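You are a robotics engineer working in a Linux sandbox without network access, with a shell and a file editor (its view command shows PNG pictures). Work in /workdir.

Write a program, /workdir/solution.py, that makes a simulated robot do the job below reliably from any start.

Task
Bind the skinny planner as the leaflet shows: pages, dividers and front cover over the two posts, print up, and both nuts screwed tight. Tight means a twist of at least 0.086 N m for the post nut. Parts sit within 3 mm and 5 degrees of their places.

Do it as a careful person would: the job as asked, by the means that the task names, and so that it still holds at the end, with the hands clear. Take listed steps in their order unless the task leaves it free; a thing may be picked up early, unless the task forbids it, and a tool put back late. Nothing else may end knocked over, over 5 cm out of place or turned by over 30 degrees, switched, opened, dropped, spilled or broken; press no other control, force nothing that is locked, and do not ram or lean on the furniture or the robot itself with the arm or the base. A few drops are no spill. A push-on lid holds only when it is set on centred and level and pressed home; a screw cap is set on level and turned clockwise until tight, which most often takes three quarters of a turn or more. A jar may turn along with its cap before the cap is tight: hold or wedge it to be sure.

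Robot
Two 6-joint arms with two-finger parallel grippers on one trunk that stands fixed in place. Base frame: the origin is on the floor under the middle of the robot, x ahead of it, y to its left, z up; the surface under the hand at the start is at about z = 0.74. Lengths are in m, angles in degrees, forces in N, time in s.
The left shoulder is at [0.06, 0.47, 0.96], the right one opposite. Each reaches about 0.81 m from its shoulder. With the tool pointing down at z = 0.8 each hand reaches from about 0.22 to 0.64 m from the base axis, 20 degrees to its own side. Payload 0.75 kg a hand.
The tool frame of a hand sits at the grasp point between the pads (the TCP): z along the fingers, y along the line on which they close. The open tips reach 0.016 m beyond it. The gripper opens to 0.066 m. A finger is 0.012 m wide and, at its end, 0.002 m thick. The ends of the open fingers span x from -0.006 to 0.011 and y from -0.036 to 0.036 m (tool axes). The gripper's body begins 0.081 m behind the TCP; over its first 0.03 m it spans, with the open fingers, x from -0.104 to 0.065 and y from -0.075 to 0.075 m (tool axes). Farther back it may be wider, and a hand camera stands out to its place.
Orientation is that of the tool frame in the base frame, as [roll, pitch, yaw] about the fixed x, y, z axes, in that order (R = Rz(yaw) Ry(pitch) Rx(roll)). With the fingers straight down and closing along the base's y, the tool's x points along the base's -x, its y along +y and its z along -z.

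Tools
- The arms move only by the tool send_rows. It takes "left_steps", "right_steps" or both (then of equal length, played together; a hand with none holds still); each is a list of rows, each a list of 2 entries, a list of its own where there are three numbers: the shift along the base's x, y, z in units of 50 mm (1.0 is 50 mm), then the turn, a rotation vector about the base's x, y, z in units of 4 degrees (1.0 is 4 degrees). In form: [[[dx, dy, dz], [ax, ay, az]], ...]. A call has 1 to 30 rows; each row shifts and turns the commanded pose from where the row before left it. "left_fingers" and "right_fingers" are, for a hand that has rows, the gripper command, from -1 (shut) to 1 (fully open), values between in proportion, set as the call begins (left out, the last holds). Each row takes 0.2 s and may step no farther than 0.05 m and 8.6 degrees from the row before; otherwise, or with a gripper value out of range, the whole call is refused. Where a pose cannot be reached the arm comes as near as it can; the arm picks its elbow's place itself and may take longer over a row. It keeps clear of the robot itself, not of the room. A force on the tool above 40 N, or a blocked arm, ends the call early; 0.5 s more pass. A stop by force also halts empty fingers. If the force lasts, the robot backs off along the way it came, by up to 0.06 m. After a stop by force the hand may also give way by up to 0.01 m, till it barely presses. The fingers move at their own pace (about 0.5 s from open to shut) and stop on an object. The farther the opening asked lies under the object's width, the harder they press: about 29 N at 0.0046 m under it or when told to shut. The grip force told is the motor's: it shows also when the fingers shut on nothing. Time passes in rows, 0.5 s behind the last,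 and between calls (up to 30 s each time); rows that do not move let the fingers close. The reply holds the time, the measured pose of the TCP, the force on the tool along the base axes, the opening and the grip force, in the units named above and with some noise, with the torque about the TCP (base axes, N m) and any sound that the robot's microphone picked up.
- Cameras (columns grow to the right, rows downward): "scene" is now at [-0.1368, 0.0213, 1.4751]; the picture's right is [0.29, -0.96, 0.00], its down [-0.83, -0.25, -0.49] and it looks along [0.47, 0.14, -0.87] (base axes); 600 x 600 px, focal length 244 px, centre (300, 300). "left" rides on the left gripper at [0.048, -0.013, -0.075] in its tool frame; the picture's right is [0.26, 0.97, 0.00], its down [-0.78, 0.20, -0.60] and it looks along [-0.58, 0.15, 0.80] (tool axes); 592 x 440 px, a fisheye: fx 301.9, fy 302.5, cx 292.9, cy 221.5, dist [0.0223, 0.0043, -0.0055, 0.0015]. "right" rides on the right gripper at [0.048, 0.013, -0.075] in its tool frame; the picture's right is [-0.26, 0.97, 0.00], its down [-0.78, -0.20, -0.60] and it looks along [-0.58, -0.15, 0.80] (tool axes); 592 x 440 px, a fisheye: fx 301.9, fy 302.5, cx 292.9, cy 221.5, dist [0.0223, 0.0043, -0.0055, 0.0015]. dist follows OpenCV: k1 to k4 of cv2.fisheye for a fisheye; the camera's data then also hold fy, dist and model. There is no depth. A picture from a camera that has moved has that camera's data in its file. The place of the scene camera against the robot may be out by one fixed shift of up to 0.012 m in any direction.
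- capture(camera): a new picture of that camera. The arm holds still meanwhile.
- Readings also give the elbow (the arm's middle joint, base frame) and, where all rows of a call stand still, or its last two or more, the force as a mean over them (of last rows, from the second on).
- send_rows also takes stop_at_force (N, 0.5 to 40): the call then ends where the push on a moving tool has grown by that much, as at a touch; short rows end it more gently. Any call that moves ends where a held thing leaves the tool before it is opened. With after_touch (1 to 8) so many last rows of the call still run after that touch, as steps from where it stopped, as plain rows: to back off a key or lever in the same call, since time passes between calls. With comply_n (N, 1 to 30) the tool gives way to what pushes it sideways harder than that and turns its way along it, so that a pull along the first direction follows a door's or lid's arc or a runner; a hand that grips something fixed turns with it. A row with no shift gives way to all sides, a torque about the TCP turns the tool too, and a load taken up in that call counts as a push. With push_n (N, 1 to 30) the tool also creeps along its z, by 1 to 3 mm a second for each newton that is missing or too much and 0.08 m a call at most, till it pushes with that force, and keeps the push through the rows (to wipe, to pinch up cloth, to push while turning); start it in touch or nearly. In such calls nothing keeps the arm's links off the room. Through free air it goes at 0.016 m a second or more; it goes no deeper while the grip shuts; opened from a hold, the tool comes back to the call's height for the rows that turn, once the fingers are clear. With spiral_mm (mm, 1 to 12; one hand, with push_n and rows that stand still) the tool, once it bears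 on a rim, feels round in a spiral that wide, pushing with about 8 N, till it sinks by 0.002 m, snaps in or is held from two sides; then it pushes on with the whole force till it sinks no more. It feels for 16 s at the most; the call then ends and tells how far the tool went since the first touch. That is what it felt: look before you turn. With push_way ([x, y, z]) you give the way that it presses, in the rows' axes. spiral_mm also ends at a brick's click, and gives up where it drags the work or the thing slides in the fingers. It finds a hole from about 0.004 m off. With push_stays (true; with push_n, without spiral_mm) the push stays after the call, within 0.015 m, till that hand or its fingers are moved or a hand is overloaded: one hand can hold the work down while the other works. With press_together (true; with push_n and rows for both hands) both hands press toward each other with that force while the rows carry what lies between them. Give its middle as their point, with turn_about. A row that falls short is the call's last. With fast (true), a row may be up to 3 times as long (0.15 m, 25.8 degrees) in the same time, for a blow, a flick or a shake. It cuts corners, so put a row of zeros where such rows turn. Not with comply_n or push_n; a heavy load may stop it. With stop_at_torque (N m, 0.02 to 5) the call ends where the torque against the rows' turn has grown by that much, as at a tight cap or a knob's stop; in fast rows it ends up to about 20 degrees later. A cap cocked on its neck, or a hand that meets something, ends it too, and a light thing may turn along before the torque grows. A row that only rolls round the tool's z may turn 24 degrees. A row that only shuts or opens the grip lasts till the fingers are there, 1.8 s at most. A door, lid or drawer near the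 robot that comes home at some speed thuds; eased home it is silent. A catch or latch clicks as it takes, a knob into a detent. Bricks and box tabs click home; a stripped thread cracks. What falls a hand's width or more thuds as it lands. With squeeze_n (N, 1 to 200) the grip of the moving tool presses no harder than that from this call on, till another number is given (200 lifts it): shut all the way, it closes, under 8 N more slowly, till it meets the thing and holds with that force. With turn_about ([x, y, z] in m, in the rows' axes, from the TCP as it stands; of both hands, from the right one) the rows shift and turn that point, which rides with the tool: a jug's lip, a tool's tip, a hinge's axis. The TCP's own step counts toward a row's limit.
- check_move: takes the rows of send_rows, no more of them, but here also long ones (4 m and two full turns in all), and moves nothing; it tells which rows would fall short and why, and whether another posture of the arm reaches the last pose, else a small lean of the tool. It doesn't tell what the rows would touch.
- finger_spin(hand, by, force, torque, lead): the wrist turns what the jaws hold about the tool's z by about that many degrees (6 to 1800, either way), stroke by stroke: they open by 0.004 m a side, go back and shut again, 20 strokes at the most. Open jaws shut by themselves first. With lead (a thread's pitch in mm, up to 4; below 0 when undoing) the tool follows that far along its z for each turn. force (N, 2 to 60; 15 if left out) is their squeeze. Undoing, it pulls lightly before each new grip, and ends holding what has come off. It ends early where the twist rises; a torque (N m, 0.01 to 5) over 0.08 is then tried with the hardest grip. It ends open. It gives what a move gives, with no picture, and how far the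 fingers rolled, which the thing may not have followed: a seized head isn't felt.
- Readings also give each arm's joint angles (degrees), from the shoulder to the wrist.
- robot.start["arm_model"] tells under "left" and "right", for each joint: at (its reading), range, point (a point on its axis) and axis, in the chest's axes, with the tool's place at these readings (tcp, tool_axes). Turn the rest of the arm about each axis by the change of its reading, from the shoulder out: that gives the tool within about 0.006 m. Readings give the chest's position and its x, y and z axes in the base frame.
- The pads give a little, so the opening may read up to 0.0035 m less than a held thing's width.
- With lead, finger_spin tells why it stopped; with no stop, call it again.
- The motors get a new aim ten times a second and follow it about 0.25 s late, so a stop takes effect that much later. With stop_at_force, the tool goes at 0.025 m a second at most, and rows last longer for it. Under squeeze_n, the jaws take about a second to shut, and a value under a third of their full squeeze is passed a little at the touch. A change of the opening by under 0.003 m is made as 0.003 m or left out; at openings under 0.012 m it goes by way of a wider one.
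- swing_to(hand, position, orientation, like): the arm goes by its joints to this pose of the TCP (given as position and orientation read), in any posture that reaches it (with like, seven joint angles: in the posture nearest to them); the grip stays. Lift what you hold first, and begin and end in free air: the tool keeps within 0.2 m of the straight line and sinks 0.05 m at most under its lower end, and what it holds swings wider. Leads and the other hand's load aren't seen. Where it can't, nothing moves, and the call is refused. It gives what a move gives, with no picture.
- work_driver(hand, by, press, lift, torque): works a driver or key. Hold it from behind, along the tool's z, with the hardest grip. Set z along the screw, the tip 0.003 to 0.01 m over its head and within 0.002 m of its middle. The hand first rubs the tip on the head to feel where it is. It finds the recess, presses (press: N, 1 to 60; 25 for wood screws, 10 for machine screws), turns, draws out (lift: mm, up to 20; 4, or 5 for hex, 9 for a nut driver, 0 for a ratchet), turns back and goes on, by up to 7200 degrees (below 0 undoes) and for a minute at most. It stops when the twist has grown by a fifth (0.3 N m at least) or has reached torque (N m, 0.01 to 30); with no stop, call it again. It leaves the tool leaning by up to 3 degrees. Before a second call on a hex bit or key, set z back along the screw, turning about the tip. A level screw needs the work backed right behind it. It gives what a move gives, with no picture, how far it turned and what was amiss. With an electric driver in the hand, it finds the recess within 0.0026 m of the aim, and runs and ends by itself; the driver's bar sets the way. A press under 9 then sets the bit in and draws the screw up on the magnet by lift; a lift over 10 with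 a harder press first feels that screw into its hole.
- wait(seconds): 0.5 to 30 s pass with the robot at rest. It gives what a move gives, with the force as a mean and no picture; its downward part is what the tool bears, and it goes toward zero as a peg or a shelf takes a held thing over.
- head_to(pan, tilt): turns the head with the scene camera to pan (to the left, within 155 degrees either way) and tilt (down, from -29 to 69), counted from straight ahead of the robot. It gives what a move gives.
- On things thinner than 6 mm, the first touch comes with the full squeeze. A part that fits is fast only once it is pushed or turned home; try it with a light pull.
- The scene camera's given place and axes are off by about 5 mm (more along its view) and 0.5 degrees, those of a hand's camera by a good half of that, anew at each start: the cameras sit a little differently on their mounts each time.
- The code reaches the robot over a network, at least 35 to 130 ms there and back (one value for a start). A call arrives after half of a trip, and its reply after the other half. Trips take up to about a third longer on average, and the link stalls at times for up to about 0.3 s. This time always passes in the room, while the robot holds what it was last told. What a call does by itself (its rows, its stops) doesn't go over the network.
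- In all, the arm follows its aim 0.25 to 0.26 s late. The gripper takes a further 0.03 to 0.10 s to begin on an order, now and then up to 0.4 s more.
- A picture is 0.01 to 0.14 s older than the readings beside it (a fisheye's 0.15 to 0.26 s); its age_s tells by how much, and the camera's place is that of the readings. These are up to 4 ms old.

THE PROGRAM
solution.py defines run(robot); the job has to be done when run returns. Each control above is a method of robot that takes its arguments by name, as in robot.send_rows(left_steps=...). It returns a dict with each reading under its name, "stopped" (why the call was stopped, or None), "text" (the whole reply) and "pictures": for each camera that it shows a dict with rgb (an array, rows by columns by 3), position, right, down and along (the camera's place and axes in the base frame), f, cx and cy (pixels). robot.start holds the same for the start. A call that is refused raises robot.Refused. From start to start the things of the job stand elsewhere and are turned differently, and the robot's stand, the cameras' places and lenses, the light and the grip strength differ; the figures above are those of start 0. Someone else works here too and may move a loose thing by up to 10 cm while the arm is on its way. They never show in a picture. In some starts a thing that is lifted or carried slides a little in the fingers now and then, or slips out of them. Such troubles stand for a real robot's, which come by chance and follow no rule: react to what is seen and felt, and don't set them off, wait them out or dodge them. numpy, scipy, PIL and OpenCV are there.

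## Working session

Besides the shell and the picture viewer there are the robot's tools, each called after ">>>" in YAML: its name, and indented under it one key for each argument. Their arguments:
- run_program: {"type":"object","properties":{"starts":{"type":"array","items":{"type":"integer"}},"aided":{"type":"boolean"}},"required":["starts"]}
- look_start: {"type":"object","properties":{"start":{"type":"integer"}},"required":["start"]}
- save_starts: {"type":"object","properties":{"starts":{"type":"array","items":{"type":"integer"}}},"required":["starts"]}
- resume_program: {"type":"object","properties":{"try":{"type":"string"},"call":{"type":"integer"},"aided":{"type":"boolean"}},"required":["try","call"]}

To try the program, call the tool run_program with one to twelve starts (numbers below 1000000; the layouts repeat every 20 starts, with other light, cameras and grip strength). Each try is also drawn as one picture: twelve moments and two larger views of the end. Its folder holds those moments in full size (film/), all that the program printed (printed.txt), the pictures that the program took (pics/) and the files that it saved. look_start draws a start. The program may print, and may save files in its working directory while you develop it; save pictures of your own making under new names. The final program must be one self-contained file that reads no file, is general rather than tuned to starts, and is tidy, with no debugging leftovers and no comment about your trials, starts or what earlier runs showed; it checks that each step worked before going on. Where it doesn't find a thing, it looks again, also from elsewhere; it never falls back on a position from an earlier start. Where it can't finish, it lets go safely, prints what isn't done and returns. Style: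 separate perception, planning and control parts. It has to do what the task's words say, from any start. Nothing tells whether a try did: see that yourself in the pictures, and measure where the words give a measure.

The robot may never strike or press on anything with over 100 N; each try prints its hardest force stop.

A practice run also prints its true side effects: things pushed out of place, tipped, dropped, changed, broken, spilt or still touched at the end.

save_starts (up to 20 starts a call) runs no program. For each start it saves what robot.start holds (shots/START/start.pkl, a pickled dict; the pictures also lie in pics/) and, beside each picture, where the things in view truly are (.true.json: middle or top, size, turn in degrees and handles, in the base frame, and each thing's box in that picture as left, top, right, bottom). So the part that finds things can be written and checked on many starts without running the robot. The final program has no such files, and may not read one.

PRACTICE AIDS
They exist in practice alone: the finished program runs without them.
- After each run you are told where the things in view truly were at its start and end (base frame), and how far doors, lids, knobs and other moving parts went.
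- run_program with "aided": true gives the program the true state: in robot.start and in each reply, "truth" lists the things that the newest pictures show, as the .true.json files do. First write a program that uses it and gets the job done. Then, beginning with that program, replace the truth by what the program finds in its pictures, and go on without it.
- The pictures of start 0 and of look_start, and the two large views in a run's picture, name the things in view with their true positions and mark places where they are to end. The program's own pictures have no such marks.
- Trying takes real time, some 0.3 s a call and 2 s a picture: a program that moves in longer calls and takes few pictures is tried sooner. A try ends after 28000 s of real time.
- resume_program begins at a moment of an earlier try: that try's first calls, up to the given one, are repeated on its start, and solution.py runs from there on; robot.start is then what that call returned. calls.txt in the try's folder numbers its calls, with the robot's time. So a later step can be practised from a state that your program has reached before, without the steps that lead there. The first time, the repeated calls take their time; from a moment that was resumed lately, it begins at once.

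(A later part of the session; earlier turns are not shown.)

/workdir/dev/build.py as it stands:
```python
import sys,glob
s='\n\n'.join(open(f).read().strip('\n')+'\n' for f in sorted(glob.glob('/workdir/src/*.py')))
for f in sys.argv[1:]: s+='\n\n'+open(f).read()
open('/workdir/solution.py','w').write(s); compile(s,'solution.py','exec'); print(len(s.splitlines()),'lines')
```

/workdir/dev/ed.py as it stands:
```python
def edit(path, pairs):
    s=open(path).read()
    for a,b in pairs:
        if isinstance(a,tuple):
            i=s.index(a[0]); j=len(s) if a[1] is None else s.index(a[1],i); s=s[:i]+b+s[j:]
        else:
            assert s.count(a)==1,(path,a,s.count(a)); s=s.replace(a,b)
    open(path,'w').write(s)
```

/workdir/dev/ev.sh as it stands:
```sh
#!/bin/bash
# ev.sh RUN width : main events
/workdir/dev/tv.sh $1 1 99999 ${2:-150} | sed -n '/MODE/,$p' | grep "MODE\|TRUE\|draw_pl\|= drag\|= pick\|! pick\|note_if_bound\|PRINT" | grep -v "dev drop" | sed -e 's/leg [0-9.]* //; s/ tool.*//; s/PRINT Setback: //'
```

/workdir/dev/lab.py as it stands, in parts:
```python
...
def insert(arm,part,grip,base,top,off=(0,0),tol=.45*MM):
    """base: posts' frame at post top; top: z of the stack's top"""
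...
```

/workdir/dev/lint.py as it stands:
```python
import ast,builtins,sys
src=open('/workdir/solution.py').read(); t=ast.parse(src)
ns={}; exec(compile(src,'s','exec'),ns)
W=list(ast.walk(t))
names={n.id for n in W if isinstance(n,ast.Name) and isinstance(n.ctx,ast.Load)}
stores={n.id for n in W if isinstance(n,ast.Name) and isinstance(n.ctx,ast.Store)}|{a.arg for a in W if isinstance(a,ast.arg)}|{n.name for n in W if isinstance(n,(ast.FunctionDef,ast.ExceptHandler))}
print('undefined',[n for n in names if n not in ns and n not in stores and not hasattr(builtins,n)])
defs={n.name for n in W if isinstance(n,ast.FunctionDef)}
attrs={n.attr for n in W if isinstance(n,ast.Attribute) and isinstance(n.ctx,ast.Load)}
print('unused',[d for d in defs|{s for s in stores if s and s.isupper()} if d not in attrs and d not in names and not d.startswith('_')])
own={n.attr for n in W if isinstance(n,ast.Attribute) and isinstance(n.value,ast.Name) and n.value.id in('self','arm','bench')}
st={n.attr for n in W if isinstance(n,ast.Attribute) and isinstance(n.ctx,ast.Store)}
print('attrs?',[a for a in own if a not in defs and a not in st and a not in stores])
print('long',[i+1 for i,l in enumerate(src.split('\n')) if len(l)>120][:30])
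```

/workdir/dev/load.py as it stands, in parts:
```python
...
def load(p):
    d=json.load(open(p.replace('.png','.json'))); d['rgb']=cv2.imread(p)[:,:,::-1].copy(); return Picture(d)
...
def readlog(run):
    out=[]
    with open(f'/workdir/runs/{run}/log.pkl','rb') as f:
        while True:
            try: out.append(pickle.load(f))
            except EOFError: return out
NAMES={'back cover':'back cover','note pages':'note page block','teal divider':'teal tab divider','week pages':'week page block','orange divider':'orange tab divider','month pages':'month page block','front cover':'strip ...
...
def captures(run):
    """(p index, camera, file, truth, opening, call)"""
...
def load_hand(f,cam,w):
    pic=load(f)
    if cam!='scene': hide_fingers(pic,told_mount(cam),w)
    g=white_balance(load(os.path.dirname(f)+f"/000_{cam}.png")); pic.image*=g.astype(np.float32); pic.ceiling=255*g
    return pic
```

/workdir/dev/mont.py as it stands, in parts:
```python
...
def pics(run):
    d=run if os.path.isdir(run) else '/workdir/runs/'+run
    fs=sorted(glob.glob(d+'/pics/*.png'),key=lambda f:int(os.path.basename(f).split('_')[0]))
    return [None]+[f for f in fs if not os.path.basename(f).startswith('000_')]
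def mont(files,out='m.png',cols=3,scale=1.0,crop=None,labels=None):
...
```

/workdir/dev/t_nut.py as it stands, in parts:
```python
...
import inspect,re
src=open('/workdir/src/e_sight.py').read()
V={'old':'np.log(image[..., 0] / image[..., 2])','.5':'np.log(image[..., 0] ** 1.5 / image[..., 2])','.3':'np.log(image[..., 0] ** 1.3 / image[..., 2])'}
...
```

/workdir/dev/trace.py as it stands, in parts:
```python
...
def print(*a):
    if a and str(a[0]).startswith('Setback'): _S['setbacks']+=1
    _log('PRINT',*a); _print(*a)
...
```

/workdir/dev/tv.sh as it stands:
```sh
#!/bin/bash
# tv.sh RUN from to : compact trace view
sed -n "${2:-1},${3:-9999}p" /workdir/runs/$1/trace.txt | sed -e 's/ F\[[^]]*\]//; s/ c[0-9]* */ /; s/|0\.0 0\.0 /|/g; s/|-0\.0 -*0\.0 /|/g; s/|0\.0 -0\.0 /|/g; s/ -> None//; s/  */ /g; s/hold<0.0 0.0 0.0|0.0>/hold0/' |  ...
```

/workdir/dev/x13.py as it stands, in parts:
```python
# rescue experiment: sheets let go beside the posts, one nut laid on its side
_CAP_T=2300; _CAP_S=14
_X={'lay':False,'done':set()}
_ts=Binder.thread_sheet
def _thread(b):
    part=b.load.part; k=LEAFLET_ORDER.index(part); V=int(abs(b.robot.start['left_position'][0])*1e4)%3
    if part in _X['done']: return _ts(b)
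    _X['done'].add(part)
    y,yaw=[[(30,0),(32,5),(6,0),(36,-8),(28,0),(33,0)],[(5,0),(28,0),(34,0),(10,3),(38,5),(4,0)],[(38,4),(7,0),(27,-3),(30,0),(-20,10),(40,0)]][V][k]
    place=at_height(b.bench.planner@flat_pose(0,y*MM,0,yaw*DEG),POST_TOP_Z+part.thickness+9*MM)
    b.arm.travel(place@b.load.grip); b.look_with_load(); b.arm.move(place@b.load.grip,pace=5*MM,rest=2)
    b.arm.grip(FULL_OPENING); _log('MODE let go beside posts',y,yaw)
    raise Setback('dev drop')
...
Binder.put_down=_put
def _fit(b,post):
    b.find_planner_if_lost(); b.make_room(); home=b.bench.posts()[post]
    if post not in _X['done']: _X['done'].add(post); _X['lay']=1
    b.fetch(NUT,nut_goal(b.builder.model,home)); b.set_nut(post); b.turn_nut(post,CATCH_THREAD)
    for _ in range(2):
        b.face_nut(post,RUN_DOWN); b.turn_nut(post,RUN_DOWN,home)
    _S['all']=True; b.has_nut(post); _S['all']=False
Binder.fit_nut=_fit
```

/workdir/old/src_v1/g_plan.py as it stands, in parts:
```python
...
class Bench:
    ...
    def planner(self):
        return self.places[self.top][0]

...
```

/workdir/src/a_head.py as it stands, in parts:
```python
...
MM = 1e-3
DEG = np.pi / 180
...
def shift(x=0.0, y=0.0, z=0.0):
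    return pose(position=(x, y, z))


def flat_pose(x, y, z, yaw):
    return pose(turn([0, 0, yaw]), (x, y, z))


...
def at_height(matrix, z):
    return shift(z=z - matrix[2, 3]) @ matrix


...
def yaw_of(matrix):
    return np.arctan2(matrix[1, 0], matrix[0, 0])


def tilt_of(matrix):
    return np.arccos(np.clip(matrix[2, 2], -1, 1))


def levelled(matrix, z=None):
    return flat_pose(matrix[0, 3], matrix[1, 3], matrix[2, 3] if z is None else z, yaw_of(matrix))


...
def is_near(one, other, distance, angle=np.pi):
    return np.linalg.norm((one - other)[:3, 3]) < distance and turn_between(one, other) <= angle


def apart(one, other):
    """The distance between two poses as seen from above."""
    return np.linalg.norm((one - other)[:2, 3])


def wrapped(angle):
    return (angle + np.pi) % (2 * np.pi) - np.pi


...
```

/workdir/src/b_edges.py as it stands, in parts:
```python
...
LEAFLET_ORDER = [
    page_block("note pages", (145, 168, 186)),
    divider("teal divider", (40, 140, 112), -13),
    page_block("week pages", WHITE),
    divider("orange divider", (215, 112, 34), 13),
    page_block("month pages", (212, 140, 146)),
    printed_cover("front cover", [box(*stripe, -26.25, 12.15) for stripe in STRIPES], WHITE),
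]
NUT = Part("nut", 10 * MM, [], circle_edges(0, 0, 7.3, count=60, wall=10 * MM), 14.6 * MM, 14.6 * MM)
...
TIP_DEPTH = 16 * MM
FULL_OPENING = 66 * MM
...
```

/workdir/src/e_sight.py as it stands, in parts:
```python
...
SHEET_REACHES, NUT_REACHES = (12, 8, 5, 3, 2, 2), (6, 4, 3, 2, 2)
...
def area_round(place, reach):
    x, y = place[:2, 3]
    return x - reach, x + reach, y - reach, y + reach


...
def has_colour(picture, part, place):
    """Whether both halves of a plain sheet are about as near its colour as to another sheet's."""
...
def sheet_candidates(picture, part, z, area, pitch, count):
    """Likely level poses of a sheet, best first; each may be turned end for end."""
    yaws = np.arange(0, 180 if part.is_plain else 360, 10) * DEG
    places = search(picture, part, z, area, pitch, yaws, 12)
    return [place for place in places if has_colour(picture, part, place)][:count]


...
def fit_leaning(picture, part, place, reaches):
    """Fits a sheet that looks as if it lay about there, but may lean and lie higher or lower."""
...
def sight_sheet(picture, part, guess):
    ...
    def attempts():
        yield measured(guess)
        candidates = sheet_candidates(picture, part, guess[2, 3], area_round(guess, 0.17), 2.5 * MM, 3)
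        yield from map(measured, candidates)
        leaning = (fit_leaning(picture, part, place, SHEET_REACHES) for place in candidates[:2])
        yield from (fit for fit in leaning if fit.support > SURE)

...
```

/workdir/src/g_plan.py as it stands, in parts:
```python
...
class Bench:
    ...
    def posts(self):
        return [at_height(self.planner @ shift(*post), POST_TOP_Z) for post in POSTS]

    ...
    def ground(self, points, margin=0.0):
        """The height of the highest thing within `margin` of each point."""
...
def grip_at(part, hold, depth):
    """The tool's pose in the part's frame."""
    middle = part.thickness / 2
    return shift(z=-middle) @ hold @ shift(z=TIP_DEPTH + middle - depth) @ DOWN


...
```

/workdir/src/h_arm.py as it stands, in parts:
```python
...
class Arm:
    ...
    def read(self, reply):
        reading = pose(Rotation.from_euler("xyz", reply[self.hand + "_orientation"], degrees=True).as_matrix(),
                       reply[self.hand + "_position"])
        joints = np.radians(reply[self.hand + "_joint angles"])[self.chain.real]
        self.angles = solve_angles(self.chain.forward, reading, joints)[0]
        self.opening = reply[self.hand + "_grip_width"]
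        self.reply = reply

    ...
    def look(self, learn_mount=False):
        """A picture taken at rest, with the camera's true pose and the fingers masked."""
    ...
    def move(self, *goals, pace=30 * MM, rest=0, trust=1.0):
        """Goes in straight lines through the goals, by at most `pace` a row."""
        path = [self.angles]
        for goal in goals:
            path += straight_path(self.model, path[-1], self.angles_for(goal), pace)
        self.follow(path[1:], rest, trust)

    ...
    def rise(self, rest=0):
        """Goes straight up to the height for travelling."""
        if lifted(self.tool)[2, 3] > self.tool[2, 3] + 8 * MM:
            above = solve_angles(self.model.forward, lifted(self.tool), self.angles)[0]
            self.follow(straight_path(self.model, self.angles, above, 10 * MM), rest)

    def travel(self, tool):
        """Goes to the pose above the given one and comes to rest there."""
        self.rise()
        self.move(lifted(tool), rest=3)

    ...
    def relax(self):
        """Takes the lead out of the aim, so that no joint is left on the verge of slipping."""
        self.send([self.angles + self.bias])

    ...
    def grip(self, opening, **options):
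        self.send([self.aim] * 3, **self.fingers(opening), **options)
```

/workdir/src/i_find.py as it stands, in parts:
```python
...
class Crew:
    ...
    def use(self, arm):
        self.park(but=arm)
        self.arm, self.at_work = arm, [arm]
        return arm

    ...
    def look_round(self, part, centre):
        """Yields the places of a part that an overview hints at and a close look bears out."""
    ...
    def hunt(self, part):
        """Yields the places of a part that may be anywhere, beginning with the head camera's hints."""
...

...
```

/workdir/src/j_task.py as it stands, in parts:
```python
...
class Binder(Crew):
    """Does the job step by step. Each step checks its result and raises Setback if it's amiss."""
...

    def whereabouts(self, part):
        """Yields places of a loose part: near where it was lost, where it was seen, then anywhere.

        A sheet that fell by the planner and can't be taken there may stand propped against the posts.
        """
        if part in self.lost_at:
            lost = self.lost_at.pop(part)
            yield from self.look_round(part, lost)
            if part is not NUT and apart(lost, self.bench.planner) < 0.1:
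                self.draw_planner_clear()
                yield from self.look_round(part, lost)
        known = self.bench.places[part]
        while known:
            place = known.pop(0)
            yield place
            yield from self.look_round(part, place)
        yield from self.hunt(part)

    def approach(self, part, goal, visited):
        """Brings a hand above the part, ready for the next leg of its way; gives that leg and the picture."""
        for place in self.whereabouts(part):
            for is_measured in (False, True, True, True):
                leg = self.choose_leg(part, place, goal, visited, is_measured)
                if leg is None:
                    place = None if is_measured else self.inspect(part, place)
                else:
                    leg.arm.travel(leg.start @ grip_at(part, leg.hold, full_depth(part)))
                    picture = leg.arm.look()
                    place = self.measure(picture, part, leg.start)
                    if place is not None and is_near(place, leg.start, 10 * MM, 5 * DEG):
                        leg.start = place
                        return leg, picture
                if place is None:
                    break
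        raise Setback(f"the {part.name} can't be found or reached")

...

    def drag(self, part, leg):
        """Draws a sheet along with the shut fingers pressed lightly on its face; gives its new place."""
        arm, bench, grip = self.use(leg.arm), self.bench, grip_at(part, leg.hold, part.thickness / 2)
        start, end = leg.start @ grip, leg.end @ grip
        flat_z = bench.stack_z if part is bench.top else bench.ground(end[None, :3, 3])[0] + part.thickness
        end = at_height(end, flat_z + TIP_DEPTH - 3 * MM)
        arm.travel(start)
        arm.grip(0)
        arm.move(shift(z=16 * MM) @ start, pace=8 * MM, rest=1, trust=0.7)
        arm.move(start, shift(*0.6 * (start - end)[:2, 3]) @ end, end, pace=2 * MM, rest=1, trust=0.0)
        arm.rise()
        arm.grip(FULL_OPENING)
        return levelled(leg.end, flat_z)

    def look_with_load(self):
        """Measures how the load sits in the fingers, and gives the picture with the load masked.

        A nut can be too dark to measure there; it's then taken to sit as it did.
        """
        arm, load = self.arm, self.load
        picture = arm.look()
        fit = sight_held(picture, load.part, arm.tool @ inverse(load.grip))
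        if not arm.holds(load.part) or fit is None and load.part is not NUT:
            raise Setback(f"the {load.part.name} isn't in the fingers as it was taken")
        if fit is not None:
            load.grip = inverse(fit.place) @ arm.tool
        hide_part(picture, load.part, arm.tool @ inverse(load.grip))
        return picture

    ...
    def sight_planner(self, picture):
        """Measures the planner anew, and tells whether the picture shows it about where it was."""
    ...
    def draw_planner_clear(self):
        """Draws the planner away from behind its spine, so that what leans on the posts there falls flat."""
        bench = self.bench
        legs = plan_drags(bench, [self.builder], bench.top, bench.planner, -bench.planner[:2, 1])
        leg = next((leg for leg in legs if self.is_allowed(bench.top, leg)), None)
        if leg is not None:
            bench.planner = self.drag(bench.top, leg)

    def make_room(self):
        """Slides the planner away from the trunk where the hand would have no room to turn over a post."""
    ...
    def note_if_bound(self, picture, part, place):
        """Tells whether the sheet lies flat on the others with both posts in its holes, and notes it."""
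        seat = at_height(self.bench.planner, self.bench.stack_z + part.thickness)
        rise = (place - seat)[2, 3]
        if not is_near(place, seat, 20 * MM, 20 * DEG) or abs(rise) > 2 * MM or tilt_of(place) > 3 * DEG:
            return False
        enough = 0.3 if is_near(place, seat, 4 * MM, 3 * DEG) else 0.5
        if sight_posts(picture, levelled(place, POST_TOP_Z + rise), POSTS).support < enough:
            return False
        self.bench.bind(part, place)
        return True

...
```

```bash
cd /workdir && for s in 522 525 527; do echo == $s; dev/tv.sh 025_start$s 1 9999 230 | tac | sed '/MODE/q' | tac | grep -v "spot_tray\|> overview\|= overview\|look_with\|dev drop\|! bind\|PRINT\|> bind\|-> \[\] *$" | sed -e 's/ [0-9.]* p/p/; s/front cover/FC/g' | head -19; done
```

```text
== 522
p125 MODE let go beside posts 33 0
p126 TRUE strifron(361,176,759|-71,t40)
p127 = spot_sheets FC 0.761 [0.1462, 0.5462, -0.03298, 0.367] 0.55 True -> [<351.0 171.2 761.0|-70.8>, <256.8 345.6 761.0|-175.6>] (5s cpu)
p129 = sight_sheet FC <351.0 171.2 761.0|-70.8> (9s cpu)
p131 = sight_sheet FC <256.8 345.6 761.0|-175.6> (9s cpu)
p131 > draw_planner_clear 
p131 = drag month pages leg 0.0 left hold<2.9 -13.4 0.0|10.8> <315.8 156.1 764.0|-70.8>-><270.8 156.1 764.0|-70.8> DRAG -> <270.8 156.1 764.0|-70.8> toolT<257.9 150.8 822.9|0.7 -0.8 -59.0> w65.9 
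p132 TRUE backcove(320,160,757|-70,t0) notepage(320,159,745|-70,t0) tealtab(323,155,749|-70,t0) weekpage(320,161,753|-71,t0) orantab(322,154,757|-70,t0) montpage(320,159,761|-70,t0)
p133 = spot_sheets FC 0.761 [0.1462, 0.5462, -0.03298, 0.367] 0.55 True -> [<351.1 171.2 761.0|-69.8>, <260.0 345.6 761.0|-178.2>] (5s cpu)
p135 = sight_sheet FC <351.1 171.2 761.0|-69.8> (9s cpu)
p137 = sight_sheet FC <260.0 345.6 761.0|-178.2> (11s cpu)
p138 = spot_sheets FC 0.761 [0.12, 0.62, -0.45, 0.85] 0.55 True -> [] (6s cpu)
p140 = spot_sheets FC 0.761 [0.14, 0.54, 0.05, 0.45] 0.55 True -> [<354.5 173.9 761.0|-70.4>] (5s cpu)
p142 = sight_sheet FC <354.5 173.9 761.0|-70.4> (10s cpu)
p144 = spot_sheets FC 0.761 [0.14, 0.54, -0.2, 0.2] 0.55 True -> [] (5s cpu)
p146 = spot_sheets FC 0.761 [0.14, 0.54, 0.3, 0.7] 0.55 True -> [] (5s cpu)
p148 = spot_sheets FC 0.761 [0.14, 0.54, -0.45, -0.05] 0.55 True -> [] (5s cpu)
p150 = spot_sheets FC 0.761 [0.14, 0.54, 0.5, 0.9] 0.55 True -> [] (5s cpu)
p151 = spot_sheets FC 0.761 [0.26, 0.66, 0.05, 0.45] 0.55 True -> [<354.7 173.5 761.0|-70.6>] (5s cpu)
== 525
p119 MODE let go beside posts 40 0
p120 TRUE strifron(488,266,759|141,t39)
p121 = spot_sheets FC 0.761 [0.2963, 0.6963, 0.07466, 0.4747] 0.55 True -> [<496.1 271.7 761.0|141.5>] (5s cpu)
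p122 = sight_sheet FC <496.1 271.7 761.0|141.5> -> fit 0.99 <495.9 270.8 760.5|-39.4 0.2 141.4> (6s cpu)
p122 = choose_leg FC <495.9 270.8 760.5|-39.4 0.2 141.4> <523.7 305.0 778.0|141.6> [] False 
p123 = sight_sheet FC <495.9 270.8 760.5|-39.4 0.2 141.4> -> fit 0.99 <496.2 271.0 760.6|-39.4 0.2 141.4> 
p123 = choose_leg FC <496.2 271.0 760.6|-39.4 0.2 141.4> <523.7 305.0 778.0|141.6> [] True 
p123 > draw_planner_clear 
p123 = drag month pages leg 0.0 left hold<-3.0 -14.4 0.0|-171.6> <523.7 305.0 764.0|141.6>-><523.7 350.0 764.0|141.6> DRAG -> <523.7 350.0 764.0|141.6> toolT<539.1 356.6 822.2|0.2 -0.9 -30.5> w66.0 
p124 TRUE orantab(511,304,757|143,t0) strifron(485,262,754|142,t27)
p125 = spot_sheets FC 0.761 [0.2963, 0.6963, 0.07466, 0.4747] 0.55 True -> [<491.0 267.5 761.0|142.5>] (5s cpu)
p126 = sight_sheet FC <491.0 267.5 761.0|142.5> -> fit 0.96 <492.7 267.0 756.2|-27.4 0.0 142.5> (6s cpu)
p126 = choose_leg FC <492.7 267.0 756.2|-27.4 0.0 142.5> <523.7 305.0 778.0|141.6> [] False -> leg 3.8 left hold<0.0 0.0 0.0|0.0 7.5 0.0> <492.7 267.0 756.2|-27.4 0.0 142.5>-><523.7 305.0 778.0|141.6> last (22s cpu
p128 = sight_sheet FC <492.7 267.0 756.2|-27.4 0.0 142.5> -> fit 1.00 <492.6 266.7 756.0|-27.3 0.3 142.3> 
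p128 ! pick Setback the fingers didn't get down round the FC
p128 = choose_leg FC <492.6 266.7 756.0|-27.3 0.3 142.3> <523.7 350.0 778.0|141.6> [] False -> leg 3.9 left hold<0.0 0.0 0.0|0.0 7.5 0.0> <492.6 266.7 756.0|-27.3 0.3 142.3>-><523.7 350.0 778.0|141.6> last (22s cpu
p130 = sight_sheet FC <492.6 266.7 756.0|-27.3 0.3 142.3> -> fit 1.00 <492.4 266.8 756.0|-27.2 0.3 142.3> 
p130 ! pick Setback the fingers didn't get down round the FC
p130 = choose_leg FC <492.4 266.8 756.0|-27.2 0.3 142.3> <523.7 350.0 778.0|141.6> [] False -> leg 3.9 left hold<0.0 0.0 0.0|0.0 7.5 0.0> <492.4 266.8 756.0|-27.2 0.3 142.3>-><523.7 350.0 778.0|141.6> last (22s cpu
== 527
p99 MODE let go beside posts 33 0
p100 TRUE strifron(456,185,763|-9,t53)
p100 = spot_sheets FC 0.761 [0.2615, 0.6615, -0.019, 0.381] 0.55 True -> [<465.6 171.2 761.0|170.4>] (5s cpu)
p101 = sight_sheet FC <465.6 171.2 761.0|170.4> -> fit 1.00 <461.1 183.0 764.2|-52.7 -0.1 -9.8> (9s cpu)
p101 = choose_leg FC <461.1 183.0 764.2|-52.7 -0.1 -9.8> <460.5 150.6 778.0|-9.6> [] False 
p102 = sight_sheet FC <461.1 183.0 764.2|-52.7 -0.1 -9.8> -> fit 1.00 <460.9 183.0 764.0|-52.8 -0.1 -9.9> 
p102 = choose_leg FC <460.9 183.0 764.0|-52.8 -0.1 -9.9> <460.5 150.6 778.0|-9.6> [] True 
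p102 > draw_planner_clear 
p102 = drag month pages leg 0.0 left hold<2.8 -15.0 0.0|-20.4> <460.5 150.6 764.0|-9.6>-><460.5 105.6 764.0|-9.6> DRAG -> <460.5 105.6 764.0|-9.6> toolT<468.3 94.9 817.2|-0.0 -0.1 -29.3> w66.0 
p103 TRUE backcove(465,127,757|-13,t0) notepage(466,127,745|-13,t0) tealtab(471,126,749|-13,t0) weekpage(464,127,753|-13,t0) orantab(469,125,757|-13,t0) montpage(465,126,761|-13,t0) strifron(459,187,747|-11,t11) postnut(280
p103 = spot_sheets FC 0.761 [0.2615, 0.6615, -0.019, 0.381] 0.55 True -> [<457.6 181.9 761.0|-11.2>] (6s cpu)
p104 = sight_sheet FC <457.6 181.9 761.0|-11.2> -> fit 0.89 <463.6 183.7 748.3|-11.5 -0.2 -11.2> 
p104 = choose_leg FC <463.6 183.7 748.3|-11.5 -0.2 -11.2> <460.5 150.6 778.0|-9.6> [] False -> leg 3.2 left hold0 <463.6 183.7 748.3|-11.5 -0.2 -11.2>-><460.5 150.6 778.0|-9.6> last (18s cpu)
p105 = sight_sheet FC <463.6 183.7 748.3|-11.5 -0.2 -11.2> -> fit 0.89 <463.4 183.4 748.4|-11.5 -0.1 -11.2> 
p105 ! pick Setback the fingers didn't get down round the FC
p105 = choose_leg FC <463.4 183.4 748.4|-11.5 -0.1 -11.2> <460.5 105.6 778.0|-9.6> [] False -> leg 3.1 left hold0 <463.4 183.4 748.4|-11.5 -0.1 -11.2>-><460.5 105.6 778.0|-9.6> last (18s cpu)
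p106 TRUE backcove(467,125,757|-13,t0) notepage(468,125,745|-13,t0) tealtab(474,124,749|-13,t0) weekpage(466,125,753|-13,t0) orantab(472,123,757|-13,t0) montpage(468,124,761|-13,t0)
p107 = sight_sheet FC <463.4 183.4 748.4|-11.5 -0.1 -11.2> -> fit 0.89 <465.9 182.5 748.3|-11.5 -0.1 -10.0> 
p107 ! pick Setback the fingers didn't get down round the FC
```

```bash
cd /workdir && cat > dev/t_drag.py <<'E'
exec(open('/workdir/dev/load.py').read())
import re
for run in sys.argv[1:]:
    L=readlog(run); T=open(f'runs/{run}/trace.txt').read().split('\n')
    for j,l in enumerate(T):
        if '= drag' in l:
            c=int(l.split()[1][1:]); h='left' if ' left ' in l else 'right'; o=[]
            for n,k,r in L[c-4:c]:
                if n=='send_rows': o.append('%d rows %s F%s'%(len(k[h+'_steps']),(np.array(r[h+'_position'])*1e3).round(0),r[h+'_wrist_force']))
            print(run[-3:],' '.join(l.split()[5:7]),' | '.join(o))
E
python dev/t_drag.py 025_start521 025_start522 025_start525 025_start527 025_start535 | cut -c1-260; for s in 527 535; do echo == $s; dev/ev.sh 025_start$s 260 | sed -e 's/ [0-9.]* p/p/; s/hold<[^>]*>//' | grep -v "note_if\|= pick\|,t[012])$" | cut -c1-200 | tail -24; done
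```

```text
521 back cover 6 rows [432. 245. 775.] F[-7.4, 5.0, 3.3] | 30 rows [412. 279. 758.] F[7.0, -5.4, -6.5] | 4 rows [410. 284. 759.] F[6.9, -4.9, -5.6] | 6 rows [412. 285. 820.] F[0.1, -1.8, -6.0]
522 back cover 7 rows [407. 186. 770.] F[-4.5, 4.2, 3.4] | 30 rows [367. 186. 759.] F[8.3, -5.4, -1.8] | 2 rows [364. 186. 759.] F[7.6, -6.2, -3.4] | 6 rows [362. 188. 816.] F[0.2, 0.7, -6.4]
522 note pages 6 rows [370. 189. 777.] F[1.6, 0.0, 3.2] | 30 rows [340. 165. 764.] F[6.4, -6.0, -3.0] | 4 rows [335. 162. 764.] F[7.0, -5.3, -4.1] | 6 rows [336. 160. 817.] F[-0.5, -0.1, -5.2]
522 orange divider 4 rows [345. 169. 790.] F[-7.1, 7.7, 2.9] | 30 rows [315. 153. 775.] F[7.3, -4.9, -1.7] | 4 rows [309. 150. 775.] F[6.5, -6.0, -1.6] | 5 rows [308. 150. 816.] F[-0.4, 1.1, -5.4]
522 month pages 3 rows [310. 147. 794.] F[1.6, -1.8, 2.6] | 30 rows [270. 147. 781.] F[5.5, -8.3, -5.2] | 4 rows [264. 148. 780.] F[6.3, -6.8, -6.1] | 4 rows [264. 149. 821.] F[0.3, 0.5, -5.4]
525 teal divider 6 rows [471. 276. 781.] F[0.8, 0.1, 2.7] | 30 rows [510. 288. 767.] F[-10.8, 1.5, 6.4] | 3 rows [514. 290. 767.] F[-11.4, 3.2, 6.7] | 5 rows [516. 293. 818.] F[1.3, -0.9, -5.4]
525 week pages 5 rows [509. 291. 785.] F[0.6, 0.0, 3.5] | 30 rows [531. 323. 772.] F[-10.5, 1.9, 2.6] | 3 rows [531. 323. 772.] F[-11.0, 0.8, 5.1] | 5 rows [534. 325. 819.] F[0.9, 0.1, -5.3]
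525 month pages 4 rows [527. 310. 792.] F[1.0, 0.1, 2.0] | 30 rows [527. 350. 780.] F[11.8, -3.9, -4.7] | 2 rows [527. 352. 780.] F[11.1, -4.0, -4.6] | 4 rows [528. 352. 820.] F[-0.5, -0.6, -4.1]
525 front cover 6 rows [479. 254. 780.] F[1.0, 0.2, 3.2] | 30 rows [470. 236. 757.] F[0.2, 6.5, 5.1] | 3 rows [467. 231. 757.] F[1.1, 8.4, 5.7] | 6 rows [464. 226. 819.] F[-0.9, -0.4, -5.7]
525 front cover 6 rows [478. 252. 781.] F[1.0, 1.3, 3.4] | 30 rows [469. 234. 757.] F[6.0, 4.9, 6.0] | 4 rows [462. 224. 757.] F[-2.5, 6.7, 1.7] | 6 rows [460. 219. 819.] F[0.1, -0.1, -5.1]
527 back cover 7 rows [444. 235. 771.] F[1.2, -0.6, 3.4] | 30 rows [449. 193. 759.] F[-6.6, 8.4, 6.1] | 3 rows [450. 190. 759.] F[-7.7, 7.4, 7.0] | 6 rows [448. 188. 814.] F[0.6, 0.4, -6.3]
527 note pages 6 rows [449. 196. 776.] F[0.8, -0.4, 4.4] | 30 rows [453. 156. 763.] F[-7.8, 7.6, 4.1] | 3 rows [453. 155. 763.] F[-8.8, 9.8, 7.3] | 6 rows [452. 155. 814.] F[-0.8, -0.2, -5.5]
527 orange divider 4 rows [447. 174. 787.] F[1.0, -2.0, 2.6] | 30 rows [457. 141. 774.] F[-8.9, 11.5, 6.9] | 3 rows [458. 138. 774.] F[-7.4, 12.3, 6.7] | 5 rows [453. 138. 814.] F[2.3, -1.8, -5.4]
527 month pages 4 rows [462. 143. 790.] F[1.7, -1.7, 3.6] | 30 rows [468. 110. 778.] F[-9.6, 13.9, 8.1] | 3 rows [468. 105. 778.] F[-9.7, 13.6, 6.5] | 4 rows [466. 102. 812.] F[0.4, -0.2, -5.5]
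527 front cover 7 rows [469. 185. 770.] F[1.1, -1.4, 4.0] | 30 rows [435. 206. 759.] F[9.6, -6.0, -4.0] | 3 rows [431. 208. 759.] F[10.2, -5.1, -4.9] | 6 rows [431. 207. 819.] F[0.1, -0.1, -5.4]
527 front cover 6 rows [452. 196. 770.] F[1.5, -1.6, 3.3] | 30 rows [455. 231. 759.] F[8.2, -7.2, -3.2] | 3 rows [455. 236. 759.] F[7.3, -6.3, -3.1] | 6 rows [458. 237. 818.] F[-0.2, -0.4, -5.7]
535 back cover 7 rows [363. 207. 773.] F[1.8, 0.1, 3.9] | 30 rows [373. 169. 760.] F[-5.7, 10.0, 9.3] | 3 rows [372. 165. 760.] F[-4.6, 8.2, 7.6] | 6 rows [371. 163. 816.] F[-0.4, -0.4, -5.8]
535 note pages 6 rows [369. 181. 777.] F[1.3, -0.4, 3.5] | 30 rows [374. 140. 764.] F[-3.0, 6.9, 5.3] | 3 rows [374. 136. 764.] F[-3.9, 10.4, 10.6] | 6 rows [372. 133. 816.] F[0.4, 0.3, -6.2]
535 teal divider 6 rows [371. 142. 781.] F[0.8, -0.5, 3.4] | 30 rows [374. 100. 768.] F[-5.8, 9.8, 6.1] | 3 rows [374.  97. 768.] F[-6.2, 10.3, 6.9] | 5 rows [371.  94. 816.] F[0.4, 0.2, -5.0]
535 orange divider 4 rows [369. 108. 794.] F[-1.0, -0.6, 2.9] | 30 rows [371.  86. 774.] F[-2.8, 12.9, 16.9] | 6 rows [367.  78. 774.] F[-0.1, 10.2, 14.2] | 5 rows [366.  76. 818.] F[0.3, 0.4, -5.4]
535 orange divider 5 rows [365.  91. 788.] F[1.4, -0.7, 3.1] | 30 rows [364.  50. 772.] F[-6.3, 10.5, 2.5] | 3 rows [364.  44. 772.] F[-7.7, 10.8, 3.1] | 5 rows [363.  44. 816.] F[0.9, -0.6, -5.8]
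== 527
p86 = drag orange divider left  <452.5 181.5 759.0|-6.0>-><452.5 136.5 759.0|-6.0> DRAG -> <452.5 136.5 759.0|-6.0>
p87 TRUE backcove(455,154,757|-9,t0) notepage(456,153,745|-9,t0) tealtab(462,153,749|-9,t0) weekpage(454,154,753|-9,t0) orantab(459,152,757|-9,t0) montpage(456,214,752|-3,t20) strifron(385,6,759|-9,t0
p99 MODE let go beside posts 33 0
p100 TRUE strifron(456,185,763|-9,t53)
p102 > draw_planner_clear 
p102 = drag month pages left  <460.5 150.6 764.0|-9.6>-><460.5 105.6 764.0|-9.6> DRAG -> <460.5 105.6 764.0|-9.6>
p103 TRUE backcove(465,127,757|-13,t0) notepage(466,127,745|-13,t0) tealtab(471,126,749|-13,t0) weekpage(464,127,753|-13,t0) orantab(469,125,757|-13,t0) montpage(465,126,761|-13,t0) strifron(459,187,7
p105 ! pick Setback the fingers didn't get down round the front cover
p105 the fingers didn't get down round the front cover.
p107 ! pick Setback the fingers didn't get down round the front cover
p107 the fingers didn't get down round the front cover.
p108 ! pick Setback the fingers didn't get down round the front cover
p108 the fingers didn't get down round the front cover.
p110 = drag front cover left  <469.7 180.1 742.8|-0.1 -0.1 -7.3>-><430.6 202.8 742.9|0.0 -0.1 -7.3> DRAG -> <430.6 202.8 743.0|-7.3>
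p112 ! pick Setback the fingers didn't get down round the front cover
p112 the fingers didn't get down round the front cover.
p114 ! pick Setback the fingers didn't get down round the front cover
p114 the fingers didn't get down round the front cover.
p115 ! pick Setback the fingers didn't get down round the front cover
p115 the fingers didn't get down round the front cover.
1013.3 p116 = drag front cover left  <454.6 188.9 742.8|0.0 -0.1 -7.2>-><454.7 234.1 742.8|-0.2 -0.1 -7.2> DRAG -> <454.7 234.1 743.0|-7.2>
1087.5 p127 the front cover didn't go onto the posts.
1154.8 p141 the front cover didn't go onto the posts.
1154.8 p141 PRINT ABORTED by dev cap
== 535
p112 TRUE orantab(377,125,770|-8,t26)
p117 = drag orange divider left  <370.6 129.5 771.2|26.0 -0.2 -7.5>-><348.2 89.8 770.7|26.0 -0.0 -7.7> DRAG -> <348.2 89.8 749.0|-7.7>
p123 MODE let go beside posts 38 5
p124 TRUE montpage(367,153,759|-1,t37)
p126 > draw_planner_clear 
p126 = drag orange divider left  <365.2 112.0 759.0|-1.1>-><365.2 67.0 759.0|-1.1> DRAG -> <365.2 67.0 759.0|-1.1>
p127 TRUE backcove(370,99,757|-2,t0) notepage(371,99,745|-2,t0) tealtab(376,99,749|-2,t0) weekpage(371,99,753|-2,t0) orantab(374,98,757|-2,t0) montpage(368,159,742|-1,t0) strifron(359,-58,759|-1,t0) p
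p129 ! pick Setback the fingers didn't get down round the month pages
p129 the fingers didn't get down round the month pages.
p131 ! pick Setback the left arm fell short (stopped in row 6 (left hand): the held thing left the
p131 the left arm fell short (stopped in row 6 (left hand): the held thing left the
p135 ! pick Setback the fingers didn't get down round the month pages
p135 the fingers didn't get down round the month pages.
p136 ! pick Setback the fingers didn't get down round the month pages
p136 the fingers didn't get down round the month pages.
1009.2 p137 ! pick Setback the left arm fell short (stopped in row 5 (left hand): the held thing left the
1009.2 p137 the left arm fell short (stopped in row 5 (left hand): the held thing left the
1099.3 p147 MODE let go beside posts 4 0
1105.9 p148 TRUE strifron(376,93,773|-2,t15)
1167.0 p150 ! pick Setback the fingers didn't close on the front cover
1167.0 p150 the fingers didn't close on the front cover.
1244.4 p162 the front cover didn't go onto the posts.
1313.8 p177 the month pages can't be found.
1313.8 p177 PRINT ABORTED by dev cap
```

```bash
cd /workdir && dev/tv.sh 025_start535 1 9999 250 | sed -n '/p148 /,$p' | grep -v "spot_tray\|> overview\|= overview\|dev drop\|! bind\|PRINT\|> bind\|-> \[\] *$" | sed -e 's/ [0-9.]* p/p/; s/front cover/FC/g' | head -16; echo; dev/tv.sh 025_start527 1 9999 200 | sed -n '/p117 /,$p' | grep -v "spot_tray\|> overview\|= overview\|dev drop\|! bind\|PRINT\|> bind\|-> \[\] *$\|look_with" | sed -e 's/ [0-9.]* p/p/; s/front cover/FC/g' | head -20; python - <<'E'
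import sys; sys.path.insert(0,'dev')
import mont
fs=[];lab=[]
for run,ps in (('025_start535',(149,150,153)),('025_start527',(119,121,123)),('025_start522',(129,135,142))):
    P=mont.pics(run)
    for p in ps: fs.append(P[p]); lab.append(run[-3:]+' p%d'%p)
mont.mont(fs,'m.png',3,0.8,labels=lab)
E
```

```text
1105.9 p148 TRUE strifron(376,93,773|-2,t15)
1105.9 p148 = spot_sheets FC 0.761 [0.1761, 0.5761, -0.1025, 0.2975] 0.55 True -> [<381.2 96.8 761.0|-2.0>] (6s cpu)
1115.1 p149 = sight_sheet FC <381.2 96.8 761.0|-2.0> -> fit 1.00 <375.7 96.9 774.1|15.1 -0.3 -1.9> (8s cpu)
1115.1 p149 = choose_leg FC <375.7 96.9 774.1|15.1 -0.3 -1.9> <376.2 94.2 778.0|-2.7> [] False -> leg 3.3 left hold0 <375.7 96.9 774.1|15.1 -0.3 -1.9>-><376.2 94.2 778.0|-2.7> last (23s cpu)
1147.2 p150 = sight_sheet FC <375.7 96.9 774.1|15.1 -0.3 -1.9> -> fit 1.00 <375.8 96.7 774.0|14.9 -0.1 -1.9> 
1167.0 p150 ! pick Setback the fingers didn't close on the FC
1171.4 p150 = choose_leg FC <375.8 96.7 774.0|14.9 -0.1 -1.9> <376.2 94.2 778.0|-2.7> [] False -> leg 3.3 left hold0 <375.8 96.7 774.0|14.9 -0.1 -1.9>-><376.2 94.2 778.0|-2.7> last (20s cpu)
1193.0 p151 TRUE backcove(376,110,757|-2,t0) notepage(376,110,745|-2,t0) tealtab(381,109,749|-2,t0) weekpage(376,110,753|-2,t0) orantab(381,109,757|-2,t0) montpage(376,111,761|-2,t0) strifron(376,111,765|-2,t0)
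1193.0 p151 = sight_sheet FC <375.8 96.7 774.0|14.9 -0.1 -1.9> -> fit 0.99 <375.1 115.5 766.5|-0.2 0.1 -2.2> 
1193.0 p151 = choose_leg FC <375.1 115.5 766.5|-0.2 0.1 -2.2> <376.2 94.2 778.0|-2.7> [] True -> leg 3.1 left hold0 <375.1 115.5 766.5|-0.2 0.1 -2.2>-><376.2 94.2 778.0|-2.7> last (14s cpu)
1209.7 p152 = sight_sheet FC <375.1 115.5 766.5|-0.2 0.1 -2.2> -> fit 0.97 <375.1 115.4 767.0|-0.1 -0.1 -2.2> 
1218.8 p152 = pick FC leg 3.1 left hold0 <375.1 115.4 767.0|-0.1 -0.1 -2.2>-><376.2 94.2 778.0|-2.7> last toolT<373.4 113.2 819.0|0.3 0.2 -1.7> w55.5 gripT<-1.2 0.0 12.0|0.0> 
1218.8 p152 > thread_sheet 
1221.2 p153 TRUE montpage(398,4,794|-3,t0) strifron(397,4,798|-3,t0)
1221.2 p154 = sight_held FC <397.2 8.3 798.5|-0.1 0.2 -2.6> -> fit 0.98 <397.9 8.1 799.3|0.1 -0.0 -2.7> 
1221.2 p154 = look_with_load -> . toolT<396.1 8.3 810.5|-0.1 0.2 -2.6> w55.5 gripT<-1.8 0.2 11.2|-0.2 0.2 0.1> 

1031.5 p117 TRUE strifron(453,216,741|-7,t0)
1031.5 p118 = sight_sheet FC <454.7 234.1 743.0|-7.2> -> fit 1.00 <457.7 212.3 742.7|-0.1 -0.1 -7.6> 
1031.5 p118 = choose_leg FC <457.7 212.3 742.7|-0.1 -0.1 -7.6> <460.5 105.6 778.0|-9.6> [] True -> leg 3.0 left hold0 <457.7 212.3 742.7|-0.1 -0.1 -7.6>-><460.5 105.6 778.0|-9.6> last (18s cp
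1050.9 p119 = sight_sheet FC <457.7 212.3 742.7|-0.1 -0.1 -7.6> -> fit 1.00 <457.8 212.6 743.0|-0.2 -0.1 -7.7> 
1061.4 p119 = pick FC leg 3.0 left hold0 <457.8 212.6 743.0|-0.2 -0.1 -7.7>-><460.5 105.6 778.0|-9.6> last toolT<457.7 213.6 818.0|-7.4> w55.2 gripT<0.4 0.0 14.0|0.0> 
1061.4 p119 > thread_sheet 
1063.2 p120 TRUE strifron(477,177,796|-9,t0)
1063.2 p120 = sight_held FC <481.2 173.8 797.8|0.3 0.3 -9.3> -> fit 0.96 <481.5 173.7 797.9|0.1 0.1 -9.6> 
1063.2 p120 = sight_stack month pages <460.5 105.6 764.0|-9.6> -> fit 0.60 <482.7 112.0 763.8|0.0 -0.1 -13.6> (3s cpu)
1067.5 p121 TRUE strifron(507,184,800|-13,t0)
1067.5 p121 = sight_held FC <511.5 180.7 802.5|0.2 0.1 -13.8> -> fit 0.97 <511.5 180.7 802.5|0.2 0.1 -13.8> 
1067.5 p121 = sight_stack month pages <482.7 112.0 764.0|-13.6> (3s cpu)
1071.7 p122 TRUE strifron(501,179,797|-13,t1)
1071.7 p123 = sight_held FC <505.1 175.1 798.6|-0.1 0.4 -13.5> -> fit 0.96 <505.1 175.1 798.7|-0.1 0.4 -13.5> 
1071.7 p123 = sight_stack month pages <482.7 112.0 764.0|-13.6> (2s cpu)
1075.6 p124 TRUE strifron(506,184,803|-14,t0)
1075.6 p124 = sight_held FC <510.2 180.2 805.4|0.2 -0.3 -13.9> -> fit 0.97 <510.2 180.2 805.3|0.1 -0.3 -13.9> 
1075.6 p124 = sight_stack month pages <482.7 112.0 764.0|-13.6> (2s cpu)
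1079.4 p125 TRUE strifron(502,179,800|-13,t0)
1079.4 p125 = sight_held FC <506.6 175.5 802.7|-0.4 0.2 -13.4> -> fit 0.95 <506.5 175.5 802.7|-0.3 0.3 -13.4> 
```

View /workdir/m.png

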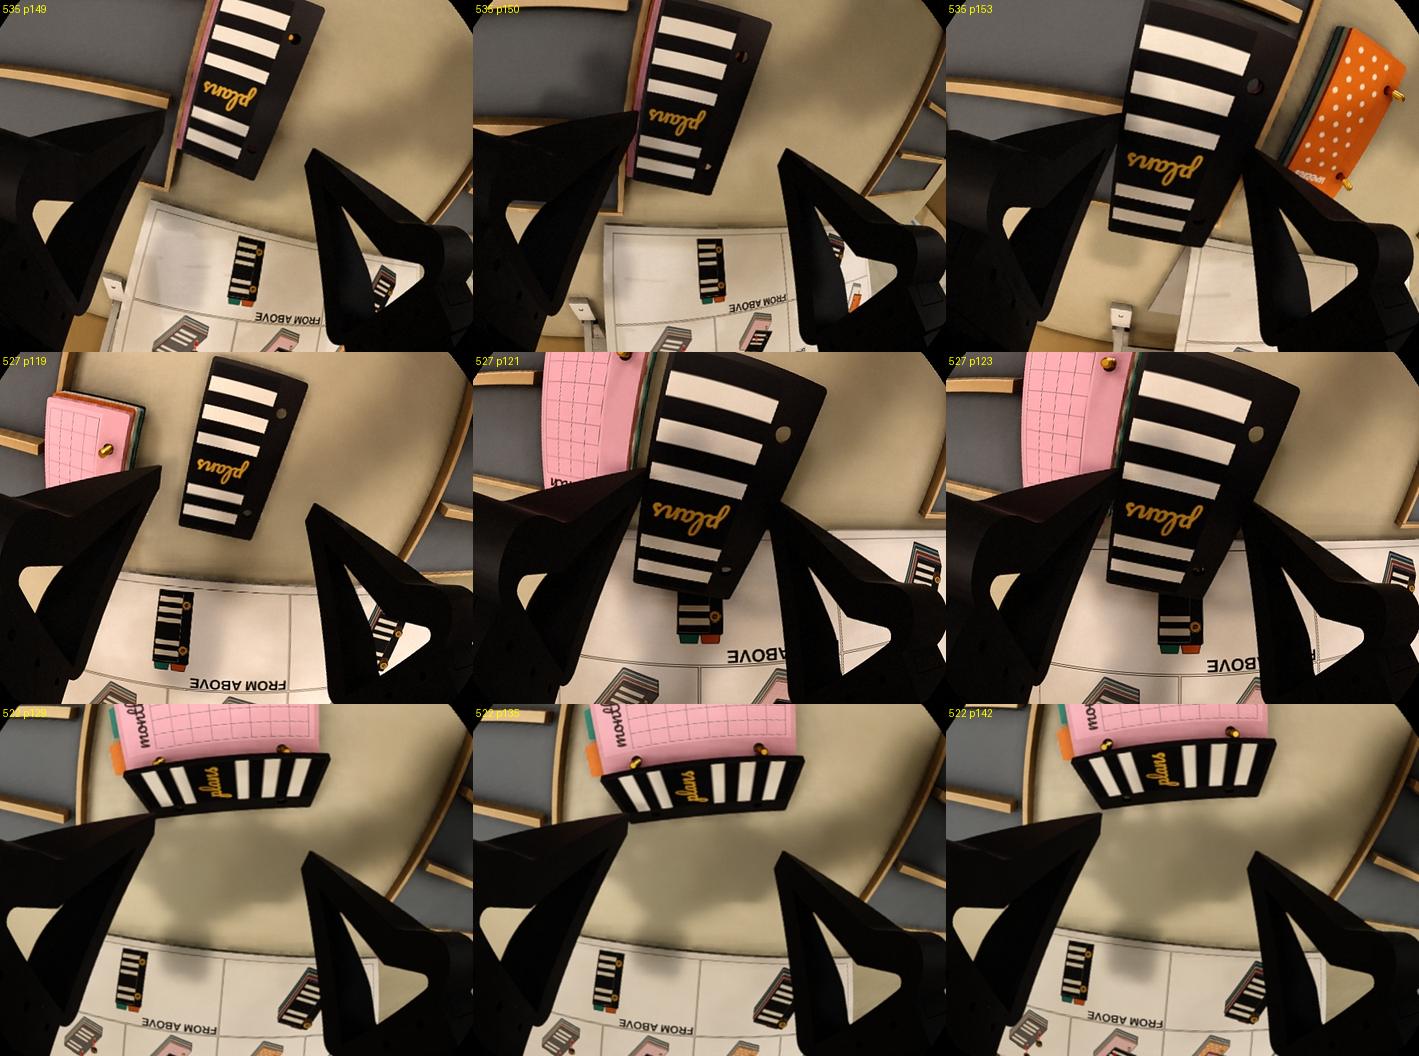

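```bash
cd /workdir && python - <<'E'
exec(open('dev/ed.py').read())
edit('src/j_task.py',[
(('    def whereabouts(self, part):','    def approach(self, part, goal, visited):'),'''    def look_near(self, part, place):
        """Yields places of a part round its last. By the planner, a sheet may stand propped against the posts."""
        yield from self.look_round(part, place)
        for _ in range(2):
            if part is not NUT and apart(place, self.bench.planner) < 85 * MM:
                self.draw_planner_clear()
                yield from self.look_round(part, place)

    def whereabouts(self, part):
        """Yields places of a loose part: near where it was lost, where it was seen, then anywhere."""
        if part in self.lost_at:
            yield from self.look_near(part, self.lost_at.pop(part))
        known = self.bench.places[part]
        while known:
            place = known.pop(0)
            yield place
            yield from self.look_near(part, place)
        yield from self.hunt(part)

'''),
(('    def drag(self, part, leg):','    def look_with_load(self):'),'''    def drag(self, part, leg):
        """Draws a sheet along with the shut fingers pressed on its face; gives its new place."""
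        arm, bench = self.use(leg.arm), self.bench
        start, end = (place @ grip_at(part, leg.hold, part.thickness / 2) for place in (leg.start, leg.end))
        flat_z = bench.stack_z if part is bench.top else bench.ground(end[None, :3, 3])[0] + part.thickness
        end, press = at_height(end, flat_z + TIP_DEPTH - part.thickness / 2), shift(z=-7 * MM)
        arm.travel(start)
        arm.grip(0)
        arm.move(shift(z=16 * MM) @ start, pace=8 * MM, rest=1, trust=0.7)
        way = (start, shift(*0.6 * (start - end)[:2, 3]) @ end, end)
        arm.move(*[press @ tool for tool in way], pace=2.5 * MM, rest=1, trust=0.0)
        arm.relax()
        arm.rise()
        arm.grip(FULL_OPENING)
        return levelled(leg.end, flat_z)

'''),
('''            bench.planner = self.drag(bench.top, leg)
''','''            bench.planner = self.drag(bench.top, leg)
            self.sight_planner(self.arm.look())
'''),
('if not is_near(place, seat, 20 * MM, 20 * DEG) or','if not is_near(place, seat, 60 * MM, 45 * DEG) or'),
])
E
cat > dev/t_lean.py <<'E'
exec(open('/workdir/dev/load.py').read())
import time
cv2.setNumThreads(1)
for run,k,ps in (('025_start522',5,(129,142)),('025_start529',0,(54,58,62,66)),('024_start507',0,(42,)),('024_start515',0,(44,))):
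    part=LEAFLET_ORDER[k]; last=None
    for (p,cam,f,T,w,i) in captures(run):
        t=[t for t in T if t['name']==NAMES[part.name]]; last=t[0] if t else last
        if p not in ps: continue
        pic=load_hand(f,cam,w); g=flat_pose(*last['centre'][:2],.762,(last['yaw']+90)*DEG); t0=time.time()
        C=sheet_candidates(pic,part,.762,area_round(g,.17),2.5*MM,3)
        print(run[-3:],p,'tilt',last['tilt'],'cand',[(round(apart(c,g)*1e3),round(wrapped(2*(yaw_of(c)-yaw_of(g)))/2/DEG)) for c in C],end=' ')
        for s in [g]+C[:2]:
            fit=fit_leaning(pic,part,s,SHEET_REACHES); print('%.2f t%.0f z%.0f c%d;'%(fit.support,tilt_of(fit.place)/DEG,fit.place[2,3]*1e3,has_colour(pic,part,fit.place)),end=' ')
        print('%.0fs'%(time.time()-t0))
E
python dev/t_lean.py
```

```text
522 129 tilt 40 cand [(13, 1), (148, 81), (142, -19)] 1.00 t38 z762 c1; 0.58 t39 z770 c1; 0.23 t13 z749 c1; 11s
522 142 tilt 38 cand [(9, 0), (144, 80), (142, -20)] 0.99 t36 z761 c1; 0.99 t36 z761 c1; 0.23 t16 z761 c1; 11s
529 54 tilt 40 cand [(4, 0), (31, 10), (57, -10)] 0.84 t37 z760 c1; 0.84 t37 z760 c1; 0.69 t39 z761 c1; 5s
529 58 tilt 40 cand [(4, 0), (33, 0), (25, 0)] 0.68 t36 z765 c1; 0.67 t37 z765 c1; 0.57 t36 z767 c1; 5s
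529 62 tilt 40 cand [(4, 0), (33, 0), (25, 0)] 0.69 t36 z765 c1; 0.69 t36 z766 c1; 0.54 t50 z773 c0; 5s
529 66 tilt 40 cand [(4, 0), (26, 0), (33, 0)] 0.66 t37 z766 c1; 0.66 t36 z766 c1; 0.58 t39 z768 c1; 5s
507 42 tilt 50 cand [(59, -70)] 0.97 t49 z764 c1; 0.61 t48 z771 c1; 4s
515 44 tilt 52 cand [(64, 74), (61, -66), (84, 44)] 0.65 t58 z768 c1; 0.48 t52 z781 c1; 0.63 t49 z771 c1; 5s
```

```bash
cd /workdir && python - <<'E'
exec(open('dev/ed.py').read())
edit('src/e_sight.py',[
('''for place in candidates[:2])
        yield from (fit for fit in leaning''','''for place in [guess, *candidates[:2]])
        yield from (fit for fit in leaning'''),
])
edit('dev/x13.py',[
(('''    part=b.load.part; k=''','''    place=at_height(b.bench.planner@flat'''),'''    part=b.load.part; k=LEAFLET_ORDER.index(part)
    R=np.random.default_rng(int(abs(b.robot.start['left_position'][0])*1e4)+int(b.robot.start['pictures']['scene']['rgb'][:50].sum()))
    ks=R.permutation(6)[:2]; Y=R.choice([6,24,27,30,33,36],6); A=R.choice([0,0,4,-4],6); _X['nut']=R.random()<.6
    if part in _X['done'] or k not in ks: return _ts(b)
    _X['done'].add(part); y,yaw=Y[k],A[k]
'''),
(('def _fit(b,post):','Binder.fit_nut=_fit'),'''_fn0=Binder.fit_nut
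def _fit(b,post):
    if post==1 and post not in _X['done'] and _X['nut']: _X['done'].add(post); _X['lay']=1
    _fn0(b,post)
'''),
('_CAP_T=2300; _CAP_S=14','_CAP_T=3000; _CAP_S=10'),
])
E
python dev/build.py && python dev/lint.py && python dev/build.py dev/trace.py dev/x13.py
```

```text
2216 lines
undefined []
unused ['run']
attrs? []
long []
2372 lines
```

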